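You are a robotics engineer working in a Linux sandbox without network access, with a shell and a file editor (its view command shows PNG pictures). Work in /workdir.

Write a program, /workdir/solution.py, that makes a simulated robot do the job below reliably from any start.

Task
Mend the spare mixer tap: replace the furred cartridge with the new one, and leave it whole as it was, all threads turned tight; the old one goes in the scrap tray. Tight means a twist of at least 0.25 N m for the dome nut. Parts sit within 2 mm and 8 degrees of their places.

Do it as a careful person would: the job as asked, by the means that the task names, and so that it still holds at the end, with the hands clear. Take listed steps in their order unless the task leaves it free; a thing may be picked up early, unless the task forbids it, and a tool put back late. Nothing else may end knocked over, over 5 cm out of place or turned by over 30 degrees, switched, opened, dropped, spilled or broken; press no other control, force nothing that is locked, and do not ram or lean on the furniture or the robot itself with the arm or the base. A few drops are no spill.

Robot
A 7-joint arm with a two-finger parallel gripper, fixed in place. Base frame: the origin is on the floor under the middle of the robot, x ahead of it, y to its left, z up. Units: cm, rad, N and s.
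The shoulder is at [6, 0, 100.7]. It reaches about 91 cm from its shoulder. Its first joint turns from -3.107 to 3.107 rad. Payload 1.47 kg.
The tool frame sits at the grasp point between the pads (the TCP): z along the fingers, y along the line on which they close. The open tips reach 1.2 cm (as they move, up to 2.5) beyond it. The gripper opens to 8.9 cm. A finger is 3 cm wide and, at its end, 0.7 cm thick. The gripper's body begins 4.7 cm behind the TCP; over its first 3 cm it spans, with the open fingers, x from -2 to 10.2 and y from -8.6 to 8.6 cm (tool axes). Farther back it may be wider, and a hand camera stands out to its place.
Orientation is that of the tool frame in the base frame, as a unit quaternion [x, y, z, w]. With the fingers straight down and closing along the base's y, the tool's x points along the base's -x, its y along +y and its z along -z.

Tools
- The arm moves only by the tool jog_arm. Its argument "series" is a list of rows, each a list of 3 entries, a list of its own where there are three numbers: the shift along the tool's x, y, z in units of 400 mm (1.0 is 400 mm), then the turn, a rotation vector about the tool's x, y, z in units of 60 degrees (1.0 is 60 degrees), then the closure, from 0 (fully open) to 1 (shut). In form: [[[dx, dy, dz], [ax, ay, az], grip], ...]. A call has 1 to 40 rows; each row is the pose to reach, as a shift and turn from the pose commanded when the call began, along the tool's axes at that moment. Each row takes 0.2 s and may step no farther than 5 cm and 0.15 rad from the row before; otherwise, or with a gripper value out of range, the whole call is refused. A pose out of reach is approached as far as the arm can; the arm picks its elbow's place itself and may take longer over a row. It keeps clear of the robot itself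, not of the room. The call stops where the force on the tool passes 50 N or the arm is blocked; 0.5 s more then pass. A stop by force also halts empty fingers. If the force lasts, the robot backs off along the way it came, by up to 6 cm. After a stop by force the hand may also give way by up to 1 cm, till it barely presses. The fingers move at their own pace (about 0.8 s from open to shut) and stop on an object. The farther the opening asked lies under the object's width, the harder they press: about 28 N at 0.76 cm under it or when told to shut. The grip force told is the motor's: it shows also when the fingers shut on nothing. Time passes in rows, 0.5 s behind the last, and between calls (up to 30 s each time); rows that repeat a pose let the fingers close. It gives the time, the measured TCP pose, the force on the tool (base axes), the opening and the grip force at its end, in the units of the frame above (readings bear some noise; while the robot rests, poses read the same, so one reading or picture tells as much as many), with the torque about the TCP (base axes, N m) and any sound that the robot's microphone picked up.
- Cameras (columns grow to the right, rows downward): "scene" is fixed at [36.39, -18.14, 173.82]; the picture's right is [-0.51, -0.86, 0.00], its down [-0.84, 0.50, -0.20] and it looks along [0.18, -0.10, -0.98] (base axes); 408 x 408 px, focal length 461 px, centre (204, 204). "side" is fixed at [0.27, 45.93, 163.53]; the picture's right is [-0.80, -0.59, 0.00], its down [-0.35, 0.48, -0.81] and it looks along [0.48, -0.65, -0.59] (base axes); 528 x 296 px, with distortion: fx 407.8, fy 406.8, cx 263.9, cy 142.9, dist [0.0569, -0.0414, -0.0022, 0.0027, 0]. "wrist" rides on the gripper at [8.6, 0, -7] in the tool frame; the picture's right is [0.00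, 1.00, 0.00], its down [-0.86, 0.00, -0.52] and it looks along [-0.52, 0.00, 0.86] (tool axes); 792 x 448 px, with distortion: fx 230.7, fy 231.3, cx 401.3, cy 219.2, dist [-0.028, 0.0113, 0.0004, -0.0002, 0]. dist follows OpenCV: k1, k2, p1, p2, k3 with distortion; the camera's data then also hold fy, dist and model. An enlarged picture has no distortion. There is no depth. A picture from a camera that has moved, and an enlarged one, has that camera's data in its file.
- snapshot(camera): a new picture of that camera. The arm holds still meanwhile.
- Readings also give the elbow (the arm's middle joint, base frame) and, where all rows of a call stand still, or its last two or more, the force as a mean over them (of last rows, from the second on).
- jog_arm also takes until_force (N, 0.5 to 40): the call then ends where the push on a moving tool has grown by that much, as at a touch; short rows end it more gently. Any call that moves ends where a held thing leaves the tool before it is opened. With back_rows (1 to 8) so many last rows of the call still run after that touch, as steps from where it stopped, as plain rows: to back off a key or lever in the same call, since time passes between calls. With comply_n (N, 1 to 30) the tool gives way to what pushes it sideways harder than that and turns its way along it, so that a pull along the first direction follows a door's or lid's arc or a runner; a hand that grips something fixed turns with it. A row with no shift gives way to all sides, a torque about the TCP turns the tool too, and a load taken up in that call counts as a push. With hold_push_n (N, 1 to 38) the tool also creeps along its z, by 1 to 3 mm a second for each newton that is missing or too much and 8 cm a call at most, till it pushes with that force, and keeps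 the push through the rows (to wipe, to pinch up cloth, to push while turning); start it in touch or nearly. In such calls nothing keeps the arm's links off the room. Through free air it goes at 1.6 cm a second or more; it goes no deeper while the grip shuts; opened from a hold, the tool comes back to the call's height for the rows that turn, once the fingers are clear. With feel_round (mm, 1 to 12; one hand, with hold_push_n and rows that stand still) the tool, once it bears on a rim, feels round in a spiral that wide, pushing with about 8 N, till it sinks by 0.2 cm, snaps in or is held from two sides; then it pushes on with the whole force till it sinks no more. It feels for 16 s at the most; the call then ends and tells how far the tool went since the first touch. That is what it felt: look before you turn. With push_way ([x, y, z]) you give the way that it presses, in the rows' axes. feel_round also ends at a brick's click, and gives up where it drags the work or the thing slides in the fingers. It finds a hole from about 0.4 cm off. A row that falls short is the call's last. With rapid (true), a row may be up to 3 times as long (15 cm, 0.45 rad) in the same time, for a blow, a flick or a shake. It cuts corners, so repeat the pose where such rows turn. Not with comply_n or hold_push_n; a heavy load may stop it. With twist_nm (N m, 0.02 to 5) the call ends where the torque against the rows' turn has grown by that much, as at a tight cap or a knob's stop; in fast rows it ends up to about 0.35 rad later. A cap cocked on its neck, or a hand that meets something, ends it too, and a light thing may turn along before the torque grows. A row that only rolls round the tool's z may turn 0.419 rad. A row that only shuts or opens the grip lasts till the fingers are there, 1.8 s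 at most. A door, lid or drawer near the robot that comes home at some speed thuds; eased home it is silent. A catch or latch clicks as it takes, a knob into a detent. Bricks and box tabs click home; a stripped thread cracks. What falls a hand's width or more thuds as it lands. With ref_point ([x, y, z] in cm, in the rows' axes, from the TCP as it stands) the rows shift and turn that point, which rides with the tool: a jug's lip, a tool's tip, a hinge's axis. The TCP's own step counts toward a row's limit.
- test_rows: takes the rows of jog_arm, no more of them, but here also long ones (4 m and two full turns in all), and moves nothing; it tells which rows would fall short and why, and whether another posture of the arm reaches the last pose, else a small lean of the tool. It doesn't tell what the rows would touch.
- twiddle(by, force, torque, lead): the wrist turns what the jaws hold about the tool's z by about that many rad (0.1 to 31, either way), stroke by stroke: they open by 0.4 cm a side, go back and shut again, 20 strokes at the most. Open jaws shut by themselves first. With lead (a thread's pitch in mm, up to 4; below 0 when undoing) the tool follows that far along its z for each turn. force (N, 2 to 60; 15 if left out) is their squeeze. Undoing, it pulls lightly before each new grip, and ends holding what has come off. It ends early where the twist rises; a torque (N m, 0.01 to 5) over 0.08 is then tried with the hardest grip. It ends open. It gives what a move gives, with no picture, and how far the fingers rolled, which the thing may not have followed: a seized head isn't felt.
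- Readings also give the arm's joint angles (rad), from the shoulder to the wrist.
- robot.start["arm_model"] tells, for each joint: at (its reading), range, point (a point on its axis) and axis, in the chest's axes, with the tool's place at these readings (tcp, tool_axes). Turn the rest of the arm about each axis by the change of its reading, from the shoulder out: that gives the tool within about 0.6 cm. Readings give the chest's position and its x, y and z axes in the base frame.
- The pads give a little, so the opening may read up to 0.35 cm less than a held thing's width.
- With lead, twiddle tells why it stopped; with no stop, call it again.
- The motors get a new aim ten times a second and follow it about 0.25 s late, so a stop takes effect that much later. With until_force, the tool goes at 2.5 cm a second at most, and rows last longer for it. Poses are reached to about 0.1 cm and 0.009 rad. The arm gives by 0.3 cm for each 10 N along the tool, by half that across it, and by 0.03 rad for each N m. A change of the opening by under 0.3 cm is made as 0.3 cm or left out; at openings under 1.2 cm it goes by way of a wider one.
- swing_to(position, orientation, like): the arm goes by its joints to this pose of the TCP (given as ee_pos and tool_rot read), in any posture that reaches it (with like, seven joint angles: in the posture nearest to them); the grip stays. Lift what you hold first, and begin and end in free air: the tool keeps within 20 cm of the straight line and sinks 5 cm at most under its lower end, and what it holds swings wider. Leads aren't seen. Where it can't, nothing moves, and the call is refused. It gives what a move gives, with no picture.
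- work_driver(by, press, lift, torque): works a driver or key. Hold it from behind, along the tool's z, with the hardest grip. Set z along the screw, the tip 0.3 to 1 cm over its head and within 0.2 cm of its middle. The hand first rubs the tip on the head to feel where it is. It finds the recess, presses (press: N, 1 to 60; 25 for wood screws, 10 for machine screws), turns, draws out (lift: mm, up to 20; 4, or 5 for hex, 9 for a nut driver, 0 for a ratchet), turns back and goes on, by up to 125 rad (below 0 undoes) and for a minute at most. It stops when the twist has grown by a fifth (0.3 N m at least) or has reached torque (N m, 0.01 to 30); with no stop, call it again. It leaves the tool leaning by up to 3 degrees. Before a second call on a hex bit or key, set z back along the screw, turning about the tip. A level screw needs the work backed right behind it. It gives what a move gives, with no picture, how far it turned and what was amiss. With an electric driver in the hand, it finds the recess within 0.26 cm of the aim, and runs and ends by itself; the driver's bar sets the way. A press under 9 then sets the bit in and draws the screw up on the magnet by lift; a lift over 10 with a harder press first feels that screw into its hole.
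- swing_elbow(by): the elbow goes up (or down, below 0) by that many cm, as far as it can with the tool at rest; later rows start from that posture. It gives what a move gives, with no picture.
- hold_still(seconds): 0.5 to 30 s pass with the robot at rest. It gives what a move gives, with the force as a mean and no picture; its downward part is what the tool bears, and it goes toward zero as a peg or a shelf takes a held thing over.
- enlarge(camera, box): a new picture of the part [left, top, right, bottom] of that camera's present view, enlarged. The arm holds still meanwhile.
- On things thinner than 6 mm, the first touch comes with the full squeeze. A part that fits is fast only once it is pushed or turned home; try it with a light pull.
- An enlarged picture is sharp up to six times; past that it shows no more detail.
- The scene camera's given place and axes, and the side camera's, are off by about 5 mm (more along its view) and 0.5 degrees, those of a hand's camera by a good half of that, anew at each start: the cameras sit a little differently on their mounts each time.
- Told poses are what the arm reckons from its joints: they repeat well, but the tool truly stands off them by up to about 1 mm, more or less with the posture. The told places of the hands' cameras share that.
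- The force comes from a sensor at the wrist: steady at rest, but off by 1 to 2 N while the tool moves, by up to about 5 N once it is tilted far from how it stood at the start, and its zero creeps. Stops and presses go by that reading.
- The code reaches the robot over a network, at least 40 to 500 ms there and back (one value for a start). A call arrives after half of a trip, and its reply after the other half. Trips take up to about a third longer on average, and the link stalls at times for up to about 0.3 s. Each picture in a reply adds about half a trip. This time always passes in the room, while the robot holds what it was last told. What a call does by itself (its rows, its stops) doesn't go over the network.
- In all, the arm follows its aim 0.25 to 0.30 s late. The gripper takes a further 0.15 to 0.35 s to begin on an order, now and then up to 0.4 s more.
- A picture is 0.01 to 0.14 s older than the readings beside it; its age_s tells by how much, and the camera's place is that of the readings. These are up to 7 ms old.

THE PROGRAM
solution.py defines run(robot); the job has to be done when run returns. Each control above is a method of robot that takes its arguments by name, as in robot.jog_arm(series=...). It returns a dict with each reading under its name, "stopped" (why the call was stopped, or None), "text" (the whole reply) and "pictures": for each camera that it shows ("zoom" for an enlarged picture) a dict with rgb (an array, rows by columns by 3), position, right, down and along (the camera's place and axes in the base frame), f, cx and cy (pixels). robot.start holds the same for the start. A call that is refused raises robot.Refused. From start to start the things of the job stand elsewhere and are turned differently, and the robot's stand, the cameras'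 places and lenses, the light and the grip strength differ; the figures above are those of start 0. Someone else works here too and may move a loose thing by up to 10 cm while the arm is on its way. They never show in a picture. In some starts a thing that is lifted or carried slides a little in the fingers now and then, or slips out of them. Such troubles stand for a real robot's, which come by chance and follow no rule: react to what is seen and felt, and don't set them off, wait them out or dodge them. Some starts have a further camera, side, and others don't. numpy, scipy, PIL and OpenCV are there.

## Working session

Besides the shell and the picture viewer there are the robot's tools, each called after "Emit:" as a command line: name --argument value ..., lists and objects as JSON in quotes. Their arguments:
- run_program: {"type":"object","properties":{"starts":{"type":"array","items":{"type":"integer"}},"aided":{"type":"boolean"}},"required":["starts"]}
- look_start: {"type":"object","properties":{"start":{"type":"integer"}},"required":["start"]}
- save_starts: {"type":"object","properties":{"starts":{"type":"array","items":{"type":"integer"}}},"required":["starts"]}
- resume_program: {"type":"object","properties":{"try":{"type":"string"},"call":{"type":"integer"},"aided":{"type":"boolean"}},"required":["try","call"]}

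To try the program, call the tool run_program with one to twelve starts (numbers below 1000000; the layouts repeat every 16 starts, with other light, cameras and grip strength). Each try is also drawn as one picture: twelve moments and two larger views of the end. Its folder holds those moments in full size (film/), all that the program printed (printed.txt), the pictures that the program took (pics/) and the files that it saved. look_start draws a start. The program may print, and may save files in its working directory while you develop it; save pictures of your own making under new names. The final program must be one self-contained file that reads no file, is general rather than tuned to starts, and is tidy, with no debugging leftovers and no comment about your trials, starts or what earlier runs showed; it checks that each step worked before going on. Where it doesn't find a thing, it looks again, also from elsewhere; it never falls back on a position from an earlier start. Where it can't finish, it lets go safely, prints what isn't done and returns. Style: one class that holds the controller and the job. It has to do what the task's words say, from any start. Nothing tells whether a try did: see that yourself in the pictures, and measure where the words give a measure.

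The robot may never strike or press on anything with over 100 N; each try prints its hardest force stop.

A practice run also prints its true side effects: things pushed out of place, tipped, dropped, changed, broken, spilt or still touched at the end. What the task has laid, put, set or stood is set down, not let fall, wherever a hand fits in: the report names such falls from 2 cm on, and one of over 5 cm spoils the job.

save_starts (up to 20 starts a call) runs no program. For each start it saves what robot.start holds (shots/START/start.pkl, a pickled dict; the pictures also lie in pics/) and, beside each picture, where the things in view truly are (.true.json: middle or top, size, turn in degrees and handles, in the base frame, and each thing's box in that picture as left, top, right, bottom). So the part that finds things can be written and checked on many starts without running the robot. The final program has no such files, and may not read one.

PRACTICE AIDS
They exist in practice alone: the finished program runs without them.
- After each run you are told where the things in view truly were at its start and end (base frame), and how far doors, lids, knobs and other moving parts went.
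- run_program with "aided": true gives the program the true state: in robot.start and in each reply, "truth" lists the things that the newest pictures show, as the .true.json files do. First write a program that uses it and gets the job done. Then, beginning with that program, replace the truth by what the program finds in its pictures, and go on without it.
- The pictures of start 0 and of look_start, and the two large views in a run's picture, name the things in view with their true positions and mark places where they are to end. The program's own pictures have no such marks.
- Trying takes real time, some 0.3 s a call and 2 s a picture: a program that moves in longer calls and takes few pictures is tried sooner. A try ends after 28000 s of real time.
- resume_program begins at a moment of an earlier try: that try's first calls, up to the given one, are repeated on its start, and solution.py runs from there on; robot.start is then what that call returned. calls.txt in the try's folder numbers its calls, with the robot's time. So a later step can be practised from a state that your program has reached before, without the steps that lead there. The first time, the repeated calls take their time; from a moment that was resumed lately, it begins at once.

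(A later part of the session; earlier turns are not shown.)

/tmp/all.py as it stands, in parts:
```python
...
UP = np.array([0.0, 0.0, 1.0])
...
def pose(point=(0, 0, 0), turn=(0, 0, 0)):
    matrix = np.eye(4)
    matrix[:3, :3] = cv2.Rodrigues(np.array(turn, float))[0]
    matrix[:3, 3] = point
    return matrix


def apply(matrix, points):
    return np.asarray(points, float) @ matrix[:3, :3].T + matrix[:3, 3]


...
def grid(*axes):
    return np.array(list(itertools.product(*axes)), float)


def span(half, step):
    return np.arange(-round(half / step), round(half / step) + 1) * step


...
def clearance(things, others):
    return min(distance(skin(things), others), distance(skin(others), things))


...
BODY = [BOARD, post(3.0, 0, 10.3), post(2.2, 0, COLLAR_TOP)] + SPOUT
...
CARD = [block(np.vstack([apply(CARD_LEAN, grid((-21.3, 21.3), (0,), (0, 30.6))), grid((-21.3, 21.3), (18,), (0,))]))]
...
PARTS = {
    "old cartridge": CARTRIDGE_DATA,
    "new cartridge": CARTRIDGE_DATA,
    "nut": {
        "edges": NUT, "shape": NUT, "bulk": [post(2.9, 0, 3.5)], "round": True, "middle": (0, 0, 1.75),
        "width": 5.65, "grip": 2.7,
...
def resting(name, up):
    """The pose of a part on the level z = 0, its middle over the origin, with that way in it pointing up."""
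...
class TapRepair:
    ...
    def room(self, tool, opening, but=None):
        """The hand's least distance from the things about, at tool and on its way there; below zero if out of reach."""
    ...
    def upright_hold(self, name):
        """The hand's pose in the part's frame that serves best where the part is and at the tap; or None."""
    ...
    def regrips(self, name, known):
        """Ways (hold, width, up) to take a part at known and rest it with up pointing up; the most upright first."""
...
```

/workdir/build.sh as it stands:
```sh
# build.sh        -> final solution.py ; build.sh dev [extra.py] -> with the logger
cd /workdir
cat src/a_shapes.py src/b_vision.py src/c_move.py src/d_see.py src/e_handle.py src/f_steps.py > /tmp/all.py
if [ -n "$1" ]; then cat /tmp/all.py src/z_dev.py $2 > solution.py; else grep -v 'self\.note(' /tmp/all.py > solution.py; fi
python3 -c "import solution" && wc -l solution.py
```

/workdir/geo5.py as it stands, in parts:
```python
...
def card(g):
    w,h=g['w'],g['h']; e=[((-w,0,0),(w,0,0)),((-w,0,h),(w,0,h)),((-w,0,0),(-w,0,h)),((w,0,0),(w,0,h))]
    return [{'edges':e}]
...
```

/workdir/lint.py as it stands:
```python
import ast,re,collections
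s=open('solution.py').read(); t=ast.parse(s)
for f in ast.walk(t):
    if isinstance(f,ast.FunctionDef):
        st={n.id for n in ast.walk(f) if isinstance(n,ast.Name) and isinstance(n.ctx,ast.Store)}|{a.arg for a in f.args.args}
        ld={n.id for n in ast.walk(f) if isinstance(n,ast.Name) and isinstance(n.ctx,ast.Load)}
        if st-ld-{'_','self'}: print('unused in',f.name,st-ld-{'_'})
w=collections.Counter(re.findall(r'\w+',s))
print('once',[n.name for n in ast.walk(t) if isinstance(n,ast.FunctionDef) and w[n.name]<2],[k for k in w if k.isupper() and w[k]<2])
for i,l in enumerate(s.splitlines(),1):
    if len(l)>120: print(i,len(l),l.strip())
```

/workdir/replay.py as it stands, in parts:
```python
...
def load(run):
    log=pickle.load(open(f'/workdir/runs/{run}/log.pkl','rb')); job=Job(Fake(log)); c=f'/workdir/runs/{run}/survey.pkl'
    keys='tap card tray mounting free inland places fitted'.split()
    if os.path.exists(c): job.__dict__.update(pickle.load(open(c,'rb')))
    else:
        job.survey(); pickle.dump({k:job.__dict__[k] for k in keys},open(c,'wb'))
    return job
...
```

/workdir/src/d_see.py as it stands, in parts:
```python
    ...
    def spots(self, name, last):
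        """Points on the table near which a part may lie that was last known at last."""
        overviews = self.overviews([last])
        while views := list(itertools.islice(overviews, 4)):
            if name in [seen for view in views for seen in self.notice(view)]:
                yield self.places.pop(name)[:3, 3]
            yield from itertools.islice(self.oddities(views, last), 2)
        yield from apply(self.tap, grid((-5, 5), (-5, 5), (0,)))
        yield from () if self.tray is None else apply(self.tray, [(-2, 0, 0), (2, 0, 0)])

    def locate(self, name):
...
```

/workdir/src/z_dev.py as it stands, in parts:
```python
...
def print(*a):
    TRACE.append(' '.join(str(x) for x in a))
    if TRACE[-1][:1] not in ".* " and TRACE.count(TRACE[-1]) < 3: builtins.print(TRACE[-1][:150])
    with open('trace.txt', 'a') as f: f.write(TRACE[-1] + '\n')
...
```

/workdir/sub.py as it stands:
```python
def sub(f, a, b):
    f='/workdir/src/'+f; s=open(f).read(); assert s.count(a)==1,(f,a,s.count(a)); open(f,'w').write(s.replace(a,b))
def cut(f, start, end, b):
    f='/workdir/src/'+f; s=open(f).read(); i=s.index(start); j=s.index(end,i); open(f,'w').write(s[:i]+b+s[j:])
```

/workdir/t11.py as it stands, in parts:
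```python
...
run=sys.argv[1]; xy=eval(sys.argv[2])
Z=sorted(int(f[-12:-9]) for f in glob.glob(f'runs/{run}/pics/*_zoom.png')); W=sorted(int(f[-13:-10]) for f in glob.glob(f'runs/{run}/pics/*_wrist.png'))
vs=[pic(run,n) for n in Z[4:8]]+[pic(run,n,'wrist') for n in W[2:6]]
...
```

Emit:
run_program --starts '[13532,14573,15614,16655,17696,18737,19778,20819,21860,22901,23942,24983]'

```text
start 13532: the program ran to its end; ended at 925 s after 389 calls; force stops 0; side effects: none; picture: runs/022_start13532/film.png
truly, at the start (base frame, cm): new cartridge middle [60.9, -10.7, 77.4], turned 61.0 degrees; dome nut middle [68.5, -23.5, 86.1], turned -90.0 degrees; tap lever middle [68.5, -27.2, 89.9], turned -90.0 degrees; mixer scrap top [58.5, -45.5, 74.4], turned -90.0 degrees
truly, at the end (base frame, cm): new cartridge middle [68.3, -23.5, 86.4], turned -90.0 degrees; dome nut middle [68.5, -23.5, 86.1], turned 40.0 degrees; tap lever middle [68.5, -27.2, 89.9], turned -90.0 degrees; furred cartridge middle [58.4, -45.4, 77.8], turned -133.0 degrees; mixer scrap top [58.5, -45.5, 74.4], turned -90.0 degrees; scrap tray middle [58.5, -45.5, 75.2], turned -90.0 degrees; leaflet middle [98.5, -37.8, 87.3], turned -111.0 degrees
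truly, parts that move: green gift box right inner wall turns from 90 (shut) to 0 (open) degrees: 0 at the start, 0 to 0 on the way, 0 at the end; green gift box right wall top turns from 90 (shut) to 0 (open) degrees: 0 at the start, 0 to 0 on the way, 0 at the end; green gift box right outer wall turns from 90 (shut) to 0 (open) degrees: -0 at the start, -0 to -0 on the way, -0 at the end
Trouble: the old cartridge slipped out of the fingers.
Trouble: the new cartridge slipped out of the fingers.
The nut takes a twist of 0.54 N m.
The tap is mended.

start 14573: the program ran to its end; ended at 1020 s after 511 calls; force stops 0; side effects: none; picture: runs/022_start14573/film.png
truly, at the start (base frame, cm): new cartridge middle [64.9, -1.4, 77.4], turned 9.0 degrees; dome nut middle [63.5, -13.5, 86.1], turned -90.0 degrees; tap lever middle [63.5, -17.2, 89.9], turned -90.0 degrees; mixer scrap top [53.5, -35.5, 74.4], turned -90.0 degrees
truly, at the end (base frame, cm): new cartridge middle [63.4, -13.5, 86.4], turned -90.0 degrees; dome nut middle [63.5, -13.5, 86.1], turned 33.0 degrees; tap lever middle [63.5, -17.2, 89.9], turned -90.0 degrees; furred cartridge middle [53.4, -35.5, 77.8], turned -122.0 degrees; mixer scrap top [53.5, -35.5, 74.4], turned -90.0 degrees; leaflet middle [89.8, -3.8, 87.3], turned -76.0 degrees; scrap tray middle [53.5, -35.5, 75.2], turned -90.0 degrees
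truly, parts that move: green gift box right inner wall turns from 90 (shut) to 0 (open) degrees: 0 at the start, 0 to 0 on the way, 0 at the end; green gift box right wall top turns from 90 (shut) to 0 (open) degrees: 0 at the start, 0 to 0 on the way, 0 at the end; green gift box right outer wall turns from 90 (shut) to 0 (open) degrees: -0 at the start, -0 to -0 on the way, -0 at the end
Trouble: the old cartridge slipped out of the fingers.
The nut takes a twist of 0.50 N m.
Trouble: the lever slipped out of the fingers.
Trouble: the lever slipped out of the fingers.
Trouble: the lever slipped out of the fingers.
The tap is mended.

start 15614: the program ran to its end; ended at 539 s after 269 calls; force stops 0; side effects: none; picture: runs/022_start15614/film.png
truly, at the start (base frame, cm): new cartridge middle [60.5, 3.9, 77.4], turned -39.0 degrees; dome nut middle [63.5, -13.5, 86.1], turned -90.0 degrees; tap lever middle [63.5, -17.2, 89.9], turned -90.0 degrees; mixer scrap top [53.5, -35.5, 74.4], turned -90.0 degrees
truly, at the end (base frame, cm): new cartridge middle [63.4, -13.5, 86.4], turned -90.0 degrees; dome nut middle [63.5, -13.5, 86.1], turned 35.0 degrees; tap lever middle [63.5, -17.2, 89.9], turned -90.0 degrees; furred cartridge middle [53.5, -35.1, 77.8], turned -30.0 degrees; mixer scrap top [53.5, -35.5, 74.4], turned -90.0 degrees; leaflet middle [91.5, -24.3, 87.3], turned -85.0 degrees; scrap tray middle [53.5, -35.5, 75.2], turned -90.0 degrees
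truly, parts that move: green gift box right inner wall turns from 90 (shut) to 0 (open) degrees: 0 at the start, 0 to 0 on the way, 0 at the end
The nut takes a twist of 0.49 N m.
The tap is mended.

start 16655: the program ran to its end; ended at 528 s after 277 calls; force stops 0; side effects: none; picture: runs/022_start16655/film.png
truly, at the start (base frame, cm): new cartridge middle [77.4, -5.7, 77.4], turned 161.0 degrees; dome nut middle [68.5, -13.5, 86.1], turned -90.0 degrees; tap lever middle [68.5, -17.2, 89.9], turned -90.0 degrees; mixer scrap top [58.5, -35.5, 74.4], turned -90.0 degrees
truly, at the end (base frame, cm): new cartridge middle [68.3, -13.5, 86.4], turned -90.0 degrees; dome nut middle [68.5, -13.5, 86.1], turned 43.0 degrees; tap lever middle [68.5, -17.2, 89.9], turned -90.0 degrees; furred cartridge middle [58.4, -35.7, 77.8], turned -31.0 degrees; mixer scrap top [58.5, -35.5, 74.4], turned -90.0 degrees; scrap tray middle [58.5, -35.5, 75.2], turned -90.0 degrees; leaflet middle [100.2, -19.3, 87.3], turned -102.0 degrees
truly, parts that move: green gift box right inner wall turns from 90 (shut) to 0 (open) degrees: 0 at the start, 0 to 0 on the way, 0 at the end
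The nut takes a twist of 0.43 N m.
The tap is mended.

start 17696: the program ran to its end; ended at 1144 s after 418 calls; force stops 0; side effects: none; picture: runs/022_start17696/film.png
truly, at the start (base frame, cm): new cartridge middle [52.5, -14.9, 77.4], turned 164.0 degrees; dome nut middle [68.5, -23.5, 86.1], turned -90.0 degrees; tap lever middle [68.5, -27.2, 89.9], turned -90.0 degrees; mixer scrap top [58.5, -45.5, 74.4], turned -90.0 degrees
truly, at the end (base frame, cm): new cartridge middle [52.5, -14.9, 77.4], turned 164.0 degrees; dome nut middle [68.5, -23.5, 86.1], turned -90.0 degrees; tap lever middle [78.3, -11.4, 75.9], turned -100.0 degrees; furred cartridge middle [68.3, -23.5, 86.4], turned -90.0 degrees; mixer scrap top [58.5, -45.5, 74.4], turned -90.0 degrees; scrap tray middle [58.5, -45.5, 75.2], turned -90.0 degrees; leaflet middle [87.5, -29.4, 87.3], turned -95.0 degrees
truly, parts that move: green gift box right inner wall turns from 90 (shut) to 0 (open) degrees: 0 at the start, 0 to 0 on the way, 0 at the end; green gift box right wall top turns from 90 (shut) to 0 (open) degrees: 0 at the start, 0 to 0 on the way, 0 at the end; green gift box right outer wall turns from 90 (shut) to 0 (open) degrees: -0 at the start, -0 to -0 on the way, -0 at the end; green gift box right back ear turns from 90 (shut) to 0 (open) degrees: 0 at the start, 0 to 0 on the way, 0 at the end; green gift box right front ear turns from 90 (shut) to 0 (open) degrees: -0 at the start, -0 to -0 on the way, -0 at the end; green gift box right lid wing turns from 90 (shut) to 0 (open) degrees: 0 at the start, 0 to 0 on the way, 0 at the end; green gift box back wall turns from 90 (shut) to 0 (open) degrees: -0 at the start, -0 to -0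 on the way, -0 at the end; green gift box front wall turns from 90 (shut) to 0 (open) degrees: 0 at the start, 0 to 0 on the way, 0 at the end
Trouble: the lever slipped out of the fingers.
Trouble: the lever was not found.
Trouble: the lever was not found.
Not done: taking the lever off, taking the nut off, scrapping the furred cartridge, fitting the new cartridge, screwing the nut on tight, pressing the lever home.

start 18737: the program ran to its end; ended at 859 s after 410 calls; force stops 0; side effects: none; picture: runs/022_start18737/film.png
truly, at the start (base frame, cm): new cartridge middle [66.4, -23.4, 77.4], turned -30.0 degrees; dome nut middle [58.5, -28.5, 86.1], turned -90.0 degrees; tap lever middle [58.5, -32.2, 89.9], turned -90.0 degrees; mixer scrap top [48.5, -50.5, 74.4], turned -90.0 degrees
truly, at the end (base frame, cm): new cartridge middle [58.4, -28.5, 86.4], turned -90.0 degrees; dome nut middle [58.5, -28.5, 86.1], turned 10.0 degrees; tap lever middle [58.5, -32.2, 89.9], turned -90.0 degrees; furred cartridge middle [48.4, -50.6, 77.8], turned -30.0 degrees; mixer scrap top [48.5, -50.5, 74.4], turned -90.0 degrees; leaflet middle [86.3, -38.7, 87.3], turned -99.0 degrees; scrap tray middle [48.5, -50.5, 75.2], turned -90.0 degrees
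truly, parts that move: green gift box right inner wall turns from 90 (shut) to 0 (open) degrees: 0 at the start, 0 to 0 on the way, 0 at the end; green gift box right wall top turns from 90 (shut) to 0 (open) degrees: 0 at the start, 0 to 0 on the way, 0 at the end; green gift box right back ear turns from 90 (shut) to 0 (open) degrees: 0 at the start, 0 to 0 on the way, 0 at the end; green gift box right lid wing turns from 90 (shut) to 0 (open) degrees: 0 at the start, 0 to 0 on the way, 0 at the end; green gift box right outer wall turns from 90 (shut) to 0 (open) degrees: -0 at the start, -0 to -0 on the way, -0 at the end
Trouble: the old cartridge slipped out of the fingers.
Trouble: the old cartridge slipped out of the fingers.
Trouble: the nut slipped out of the fingers.
Trouble: the nut is not where it was.
The nut takes a twist of 0.46 N m.
The tap is mended.

start 19778: the program ran to its end; ended at 571 s after 257 calls; force stops 0; side effects: none; picture: runs/022_start19778/film.png
truly, at the start (base frame, cm): new cartridge middle [55.0, 34.4, 77.4], turned -158.0 degrees; dome nut middle [43.8, 38.9, 86.1], turned -45.0 degrees; tap lever middle [46.5, 36.3, 89.9], turned -45.0 degrees; mixer scrap top [52.3, 16.3, 74.4], turned -45.0 degrees
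truly, at the end (base frame, cm): new cartridge middle [43.7, 38.8, 86.4], turned -46.0 degrees; dome nut middle [43.8, 38.9, 86.1], turned 86.0 degrees; tap lever middle [46.5, 36.3, 89.9], turned -45.0 degrees; furred cartridge middle [52.4, 16.0, 77.8], turned 15.0 degrees; mixer scrap top [52.3, 16.3, 74.4], turned -45.0 degrees; leaflet middle [69.2, 51.9, 87.3], turned -29.0 degrees; scrap tray middle [52.3, 16.3, 75.2], turned -45.0 degrees
truly, parts that move: green gift box right inner wall turns from 90 (shut) to 0 (open) degrees: 0 at the start, 0 to 0 on the way, 0 at the end
The nut takes a twist of 0.45 N m.
The tap is mended.

start 20819: the program ran to its end; ended at 579 s after 270 calls; force stops 0; side effects: none; picture: runs/022_start20819/film.png
truly, at the start (base frame, cm): new cartridge middle [62.6, -14.8, 77.4], turned -161.0 degrees; dome nut middle [63.5, -23.5, 86.1], turned -90.0 degrees; tap lever middle [63.5, -27.2, 89.9], turned -90.0 degrees; mixer scrap top [53.5, -45.5, 74.4], turned -90.0 degrees
truly, at the end (base frame, cm): new cartridge middle [63.3, -23.5, 86.4], turned -89.0 degrees; dome nut middle [63.5, -23.5, 86.1], turned 38.0 degrees; tap lever middle [63.5, -27.2, 89.9], turned -90.0 degrees; furred cartridge middle [53.4, -45.7, 77.8], turned -30.0 degrees; mixer scrap top [53.5, -45.5, 74.4], turned -90.0 degrees; leaflet middle [88.4, -28.6, 87.3], turned -70.0 degrees; scrap tray middle [53.5, -45.5, 75.2], turned -90.0 degrees
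truly, parts that move: green gift box right inner wall turns from 90 (shut) to 0 (open) degrees: 0 at the start, 0 to 0 on the way, 0 at the end; green gift box right wall top turns from 90 (shut) to 0 (open) degrees: 0 at the start, 0 to 0 on the way, 0 at the end
The nut takes a twist of 0.63 N m.
The tap is mended.

start 21860: the program ran to its end; ended at 592 s after 267 calls; force stops 0; side effects: none; picture: runs/022_start21860/film.png
truly, at the start (base frame, cm): new cartridge middle [56.8, -15.3, 77.4], turned -9.0 degrees; dome nut middle [68.5, -23.5, 86.1], turned -90.0 degrees; tap lever middle [68.5, -27.2, 89.9], turned -90.0 degrees; mixer scrap top [58.5, -45.5, 74.4], turned -90.0 degrees
truly, at the end (base frame, cm): new cartridge middle [68.3, -23.5, 86.4], turned -90.0 degrees; dome nut middle [68.5, -23.5, 86.1], turned 20.0 degrees; tap lever middle [68.5, -27.2, 89.9], turned -90.0 degrees; furred cartridge middle [58.4, -45.6, 77.8], turned -30.0 degrees; mixer scrap top [58.5, -45.5, 74.4], turned -90.0 degrees; leaflet middle [86.3, -23.3, 87.3], turned -97.0 degrees; scrap tray middle [58.5, -45.5, 75.2], turned -90.0 degrees
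truly, parts that move: green gift box right inner wall turns from 90 (shut) to 0 (open) degrees: 0 at the start, 0 to 0 on the way, 0 at the end; green gift box right lid wing turns from 90 (shut) to 0 (open) degrees: 0 at the start, 0 to 0 on the way, 0 at the end
The nut takes a twist of 0.43 N m.
The tap is mended.

start 22901: the program ran to its end; ended at 501 s after 257 calls; force stops 0; side effects: none; picture: runs/022_start22901/film.png
truly, at the start (base frame, cm): new cartridge middle [51.4, 2.2, 77.4], turned -108.0 degrees; dome nut middle [63.5, -13.5, 86.1], turned -90.0 degrees; tap lever middle [63.5, -17.2, 89.9], turned -90.0 degrees; mixer scrap top [53.5, -35.5, 74.4], turned -90.0 degrees
truly, at the end (base frame, cm): new cartridge middle [63.3, -13.5, 86.4], turned -90.0 degrees; dome nut middle [63.5, -13.5, 86.1], turned 32.0 degrees; tap lever middle [63.5, -17.2, 89.9], turned -90.0 degrees; furred cartridge middle [53.4, -35.6, 77.8], turned -30.0 degrees; mixer scrap top [53.5, -35.5, 74.4], turned -90.0 degrees; scrap tray middle [53.5, -35.5, 75.2], turned -90.0 degrees; leaflet middle [95.2, -19.8, 87.3], turned -89.0 degrees
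truly, parts that move: green gift box right inner wall turns from 90 (shut) to 0 (open) degrees: 0 at the start, 0 to 0 on the way, 0 at the end
The nut takes a twist of 0.53 N m.
The tap is mended.

start 23942: the program ran to its end; ended at 625 s after 312 calls; force stops 0; side effects: none; picture: runs/022_start23942/film.png
truly, at the start (base frame, cm): new cartridge middle [55.9, -6.9, 77.4], turned 17.0 degrees; dome nut middle [58.5, -18.5, 86.1], turned -90.0 degrees; tap lever middle [58.5, -22.2, 89.9], turned -90.0 degrees; mixer scrap top [48.5, -40.5, 74.4], turned -90.0 degrees
truly, at the end (base frame, cm): new cartridge middle [58.3, -18.5, 86.4], turned -90.0 degrees; dome nut middle [58.5, -18.5, 86.1], turned 41.0 degrees; tap lever middle [58.5, -22.2, 89.9], turned -90.0 degrees; furred cartridge middle [48.4, -40.7, 77.8], turned -30.0 degrees; mixer scrap top [48.5, -40.5, 74.4], turned -90.0 degrees; leaflet middle [80.2, -33.4, 87.3], turned -82.0 degrees; scrap tray middle [48.5, -40.5, 75.2], turned -90.0 degrees
truly, parts that move: green gift box right inner wall turns from 90 (shut) to 0 (open) degrees: 0 at the start, 0 to 0 on the way, 0 at the end; green gift box right wall top turns from 90 (shut) to 0 (open) degrees: 0 at the start, 0 to 0 on the way, 0 at the end
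The nut takes a twist of 0.51 N m.
Trouble: the lever slipped out of the fingers.
The tap is mended.

start 24983: the program ran to its end; ended at 630 s after 344 calls; force stops 0; side effects: none; picture: runs/022_start24983/film.png
truly, at the start (base frame, cm): new cartridge middle [63.6, -6.4, 77.4], turned 72.0 degrees; dome nut middle [63.5, -18.5, 86.1], turned -90.0 degrees; tap lever middle [63.5, -22.2, 89.9], turned -90.0 degrees; mixer scrap top [53.5, -40.5, 74.4], turned -90.0 degrees
truly, at the end (base frame, cm): new cartridge middle [63.3, -18.5, 86.4], turned -88.0 degrees; dome nut middle [63.5, -18.5, 86.1], turned 18.0 degrees; tap lever middle [63.5, -22.2, 89.9], turned -89.0 degrees; furred cartridge middle [53.5, -40.7, 77.8], turned -30.0 degrees; mixer scrap top [53.5, -40.5, 74.4], turned -90.0 degrees; leaflet middle [81.1, -33.6, 87.3], turned -94.0 degrees; scrap tray middle [53.5, -40.5, 75.2], turned -90.0 degrees
truly, parts that move: green gift box right inner wall turns from 90 (shut) to 0 (open) degrees: 0 at the start, 0 to 0 on the way, 0 at the end; green gift box right wall top turns from 90 (shut) to 0 (open) degrees: 0 at the start, 0 to 0 on the way, 0 at the end; green gift box right outer wall turns from 90 (shut) to 0 (open) degrees: -0 at the start, -0 to -0 on the way, -0 at the end; green gift box right back ear turns from 90 (shut) to 0 (open) degrees: 0 at the start, 0 to 0 on the way, 0 at the end
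Trouble: the new cartridge does not stand where it was seen.
The nut takes a twist of 0.50 N m.
Trouble: the lever slipped out of the fingers.
The tap is mended.
```

```bash
cd /workdir; ls runs/022_start17696/pics | grep png | sed 's/_wrist.png/w/; s/_zoom.png/z/' | tr '\n' ' ' | cut -c1-900; mkdir -p keep && cp -r runs/022_start17696/pics keep/p17696 && du -sh keep
```

```text
000_scene.png 000_side.png 000w 002w 005z 006w 008z 009w 012z 013w 015z 016w 026z 029z 032z 034z 048z 049w 061z 065z 068z 072z 078w 082w 085w 089w 093z 097z 100z 104z 109z 113z 116z 119z 125w 128w 132w 135w 138w 141w 145w 148w 151w 155w 158w 161w 166z 169z 172z 176z 181z 184z 187z 191z 197z 200z 203z 207z 212z 215z 218z 221z 227z 230z 233z 236z 241z 244z 247z 250z 256z 259z 262z 265z 272z 275z 278z 281z 287w 290w 293w 296w 300z 303z 306z 310z 314z 317z 320z 324z 329w 332w 335w 338w 341w 345w 348w 351w 354w 357w 360w 363w 367z 371z 374z 377z 381z 384z 388z 391z 396z 400z 403z 406z 411z 414z 417z 420z 425z 429z 432z 435z 439z 443z 446z 449z 453z 456z 459z 462z 
59M	keep
```

View /workdir/runs/022_start17696/film.png

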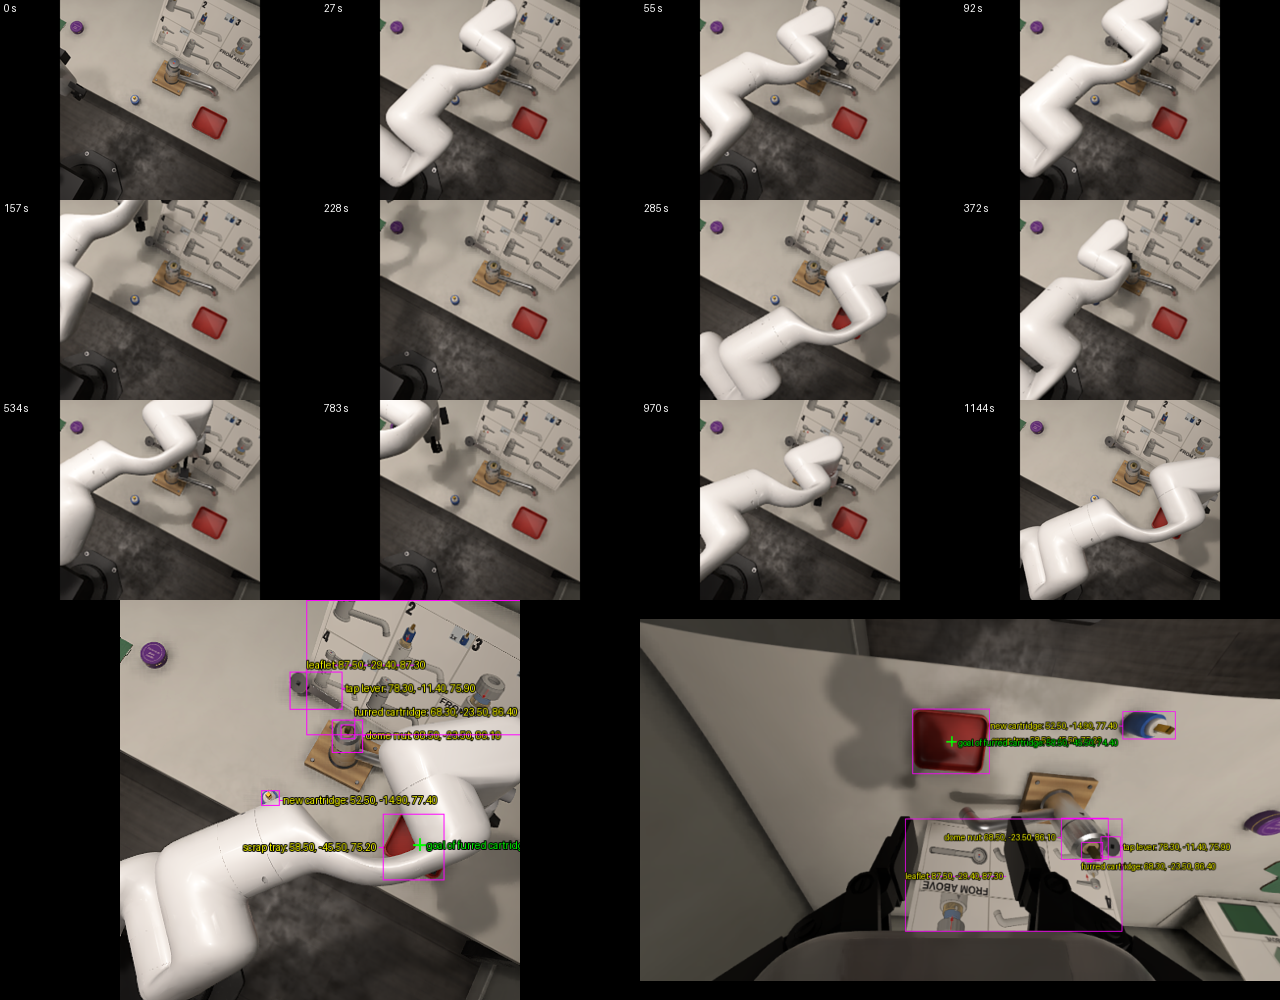

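```bash
cd /workdir && rm -rf keep && python3 - <<'E'
from sub import *
sub('d_see.py','''        yield from apply(self.tap, grid((-5, 5), (-5, 5), (0,)))
        yield from () if self.tray is None else apply(self.tray, [(-2, 0, 0), (2, 0, 0)])
''','''        nooks = [(self.tap, grid((-5, 5), (-5, 5), (0,))), (self.tray, grid((-2, 2), (0,), (0,))),
                 (self.card, grid(span(21, 7), (-2.5,), (0,)))]
        points = np.vstack([apply(place, some) for place, some in nooks if place is not None])
        yield from sorted(points, key=lambda point: np.linalg.norm(point - last))
''')
E
sh build.sh dev; cat > t12.py <<'E'
from replay import *
from multiprocessing import Pool
def one(a):
    name,up,seed=a; rng=np.random.default_rng(seed)
    job=load(['021_start1040','021_start5204','021_start8327'][seed%3]); job.fitted=[]; job.places={}
    job.state=job.robot.log[0][2]
    while True:
        place=job.card@pose((rng.uniform(-20,10),rng.uniform(-6,0),0),rng.uniform(0,6.28)*UP)@resting(name,up)
        c=clearance([(PARTS[name]['bulk'],place)],[(CARD,job.card)])
        if -0.1<c<0.4 and clearance([(PARTS[name]['bulk'],place)],[(BODY,job.tap)])>0: break
    job.places[name]=place
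    if up[2]==1 and job.upright_hold(name) is not None: return name,up,'U',None
    g=next((g for g in job.regrips(name,place) if job.room(place@g[0],g[1]+1.2,name)>0.15),None)
    return name,up,'-' if g is None else 'G',round(float(np.hypot(*(place[:3,3]-job.shoulder)[:2])))
for r in ['021_start1040','021_start5204','021_start8327']: load(r)
jobs=[(n,up,s) for n in ('old cartridge','nut','lever') for up in PARTS[n]['rests'] for s in range(9)]
with Pool(2) as p: R=p.map(one,jobs,1)
for k in range(0,len(R),9):
    r=R[k:k+9]; print(r[0][0],r[0][1],''.join(x[2] for x in r),[x[3] for x in r if x[2]=='-'])
E
timeout 560 python3 t12.py
```

```text
1631 solution.py
```

Emit:
run_program --starts '[17696]' --aided true

```text
start 17696: the program ran to its end; ended at 583 s after 278 calls; force stops 0; side effects: none; picture: runs/023_start17696/film.png
truly, at the start (base frame, cm): new cartridge middle [52.5, -14.9, 77.4], turned 164.0 degrees; dome nut middle [68.5, -23.5, 86.1], turned -90.0 degrees; tap lever middle [68.5, -27.2, 89.9], turned -90.0 degrees; mixer scrap top [58.5, -45.5, 74.4], turned -90.0 degrees
truly, at the end (base frame, cm): new cartridge middle [68.3, -23.5, 86.4], turned -89.0 degrees; dome nut middle [68.5, -23.5, 86.1], turned -135.0 degrees; tap lever middle [68.5, -27.2, 89.9], turned -90.0 degrees; furred cartridge middle [58.4, -45.4, 77.8], turned -121.0 degrees; mixer scrap top [58.5, -45.5, 74.4], turned -90.0 degrees; leaflet middle [87.3, -29.3, 87.3], turned -94.0 degrees; scrap tray middle [58.5, -45.5, 75.2], turned -90.0 degrees
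truly, parts that move: green gift box right inner wall turns from 90 (shut) to 0 (open) degrees: 0 at the start, 0 to 0 on the way, 0 at the end
The nut takes a twist of 0.43 N m.
The tap is mended.
cpu 41
```

```bash
cd /workdir && sed -i 's/for s in range(9)/for s in range(6)/; s/range(0,len(R),9)/range(0,len(R),6)/; s/R\[k:k+9\]/R[k:k+6]/' t12.py && python3 - <<'E'
s=open('/workdir/t12.py').read()
s=s.replace("    while True:\n","    for _ in range(3000):\n").replace("def one(a):\n","cv2.setNumThreads(0)\ndef one(a):\n")
open('/workdir/t12.py','w').write(s)
E
ls runs/021_start{1040,5204,8327}/survey.pkl; time timeout 560 python3 t12.py
```

```text
runs/021_start1040/survey.pkl
runs/021_start5204/survey.pkl
runs/021_start8327/survey.pkl
old cartridge (0, 0, 1) GU-GUG [74]
old cartridge (1, 0, 0) GG-GG- [68, 68]
nut (0, 0, 1) -G--G- [77, 71, 77, 69]
nut (1, 0, 0) GG-GG- [69, 78]
nut (0, 0, -1) -G--G- [77, 71, 77, 69]
lever (0, 0, 1) GG--G- [70, 78, 71]
lever (-0.147, 0.989, 0) -G--G- [74, 67, 77, 72]
lever (-0.147, -0.989, 0) -G---- [71, 66, 73, 73, 71]
lever (0.078, 0, -0.997) -G--G- [79, 73, 78, 73]
real	6m0.863s
user	11m42.825s
sys	0m0.794s
```

```bash
cd /workdir && sh build.sh && python3 lint.py; wc -l solution.py; md5sum solution.py old/solution_v5.py; diff solution.py old/solution_v5.py; ls
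```

```text
1546 solution.py
once ['__init__'] ['INTER_LINEAR', 'BORDER_REPLICATE', 'DIST_L2']
1546 solution.py
0345cca275eca2ebbfc8328dde82ccaf  solution.py
993a7c92f32fe61116085279caadcf7d  old/solution_v5.py
1099,1102c1099,1100
<         nooks = [(self.tap, grid((-5, 5), (-5, 5), (0,))), (self.tray, grid((-2, 2), (0,), (0,))),
<                  (self.card, grid(span(21, 7), (-2.5,), (0,)))]
<         points = np.vstack([apply(place, some) for place, some in nooks if place is not None])
<         yield from sorted(points, key=lambda point: np.linalg.norm(point - last))
---
>         yield from apply(self.tap, grid((-5, 5), (-5, 5), (0,)))
>         yield from () if self.tray is None else apply(self.tray, [(-2, 0, 0), (2, 0, 0)])
askew.py
base.py
build.sh
cases.pkl
col.py
drop.py
dump.py
e1.py
e2.py
e3.py
e4.py
eng.py
geo.py
geo2.py
geo3.py
geo4.py
geo5.py
geo6.py
lint.py
models.py
mont.py
old
pics
rect.py
rep.sh
replay.py
runs
shots
solution.py
src
start0
sub.py
t1.py
t10.py
t11.py
t12.py
t2.py
t3.py
t4.py
t5.py
t6.py
t7.py
t8.py
t9.py
```

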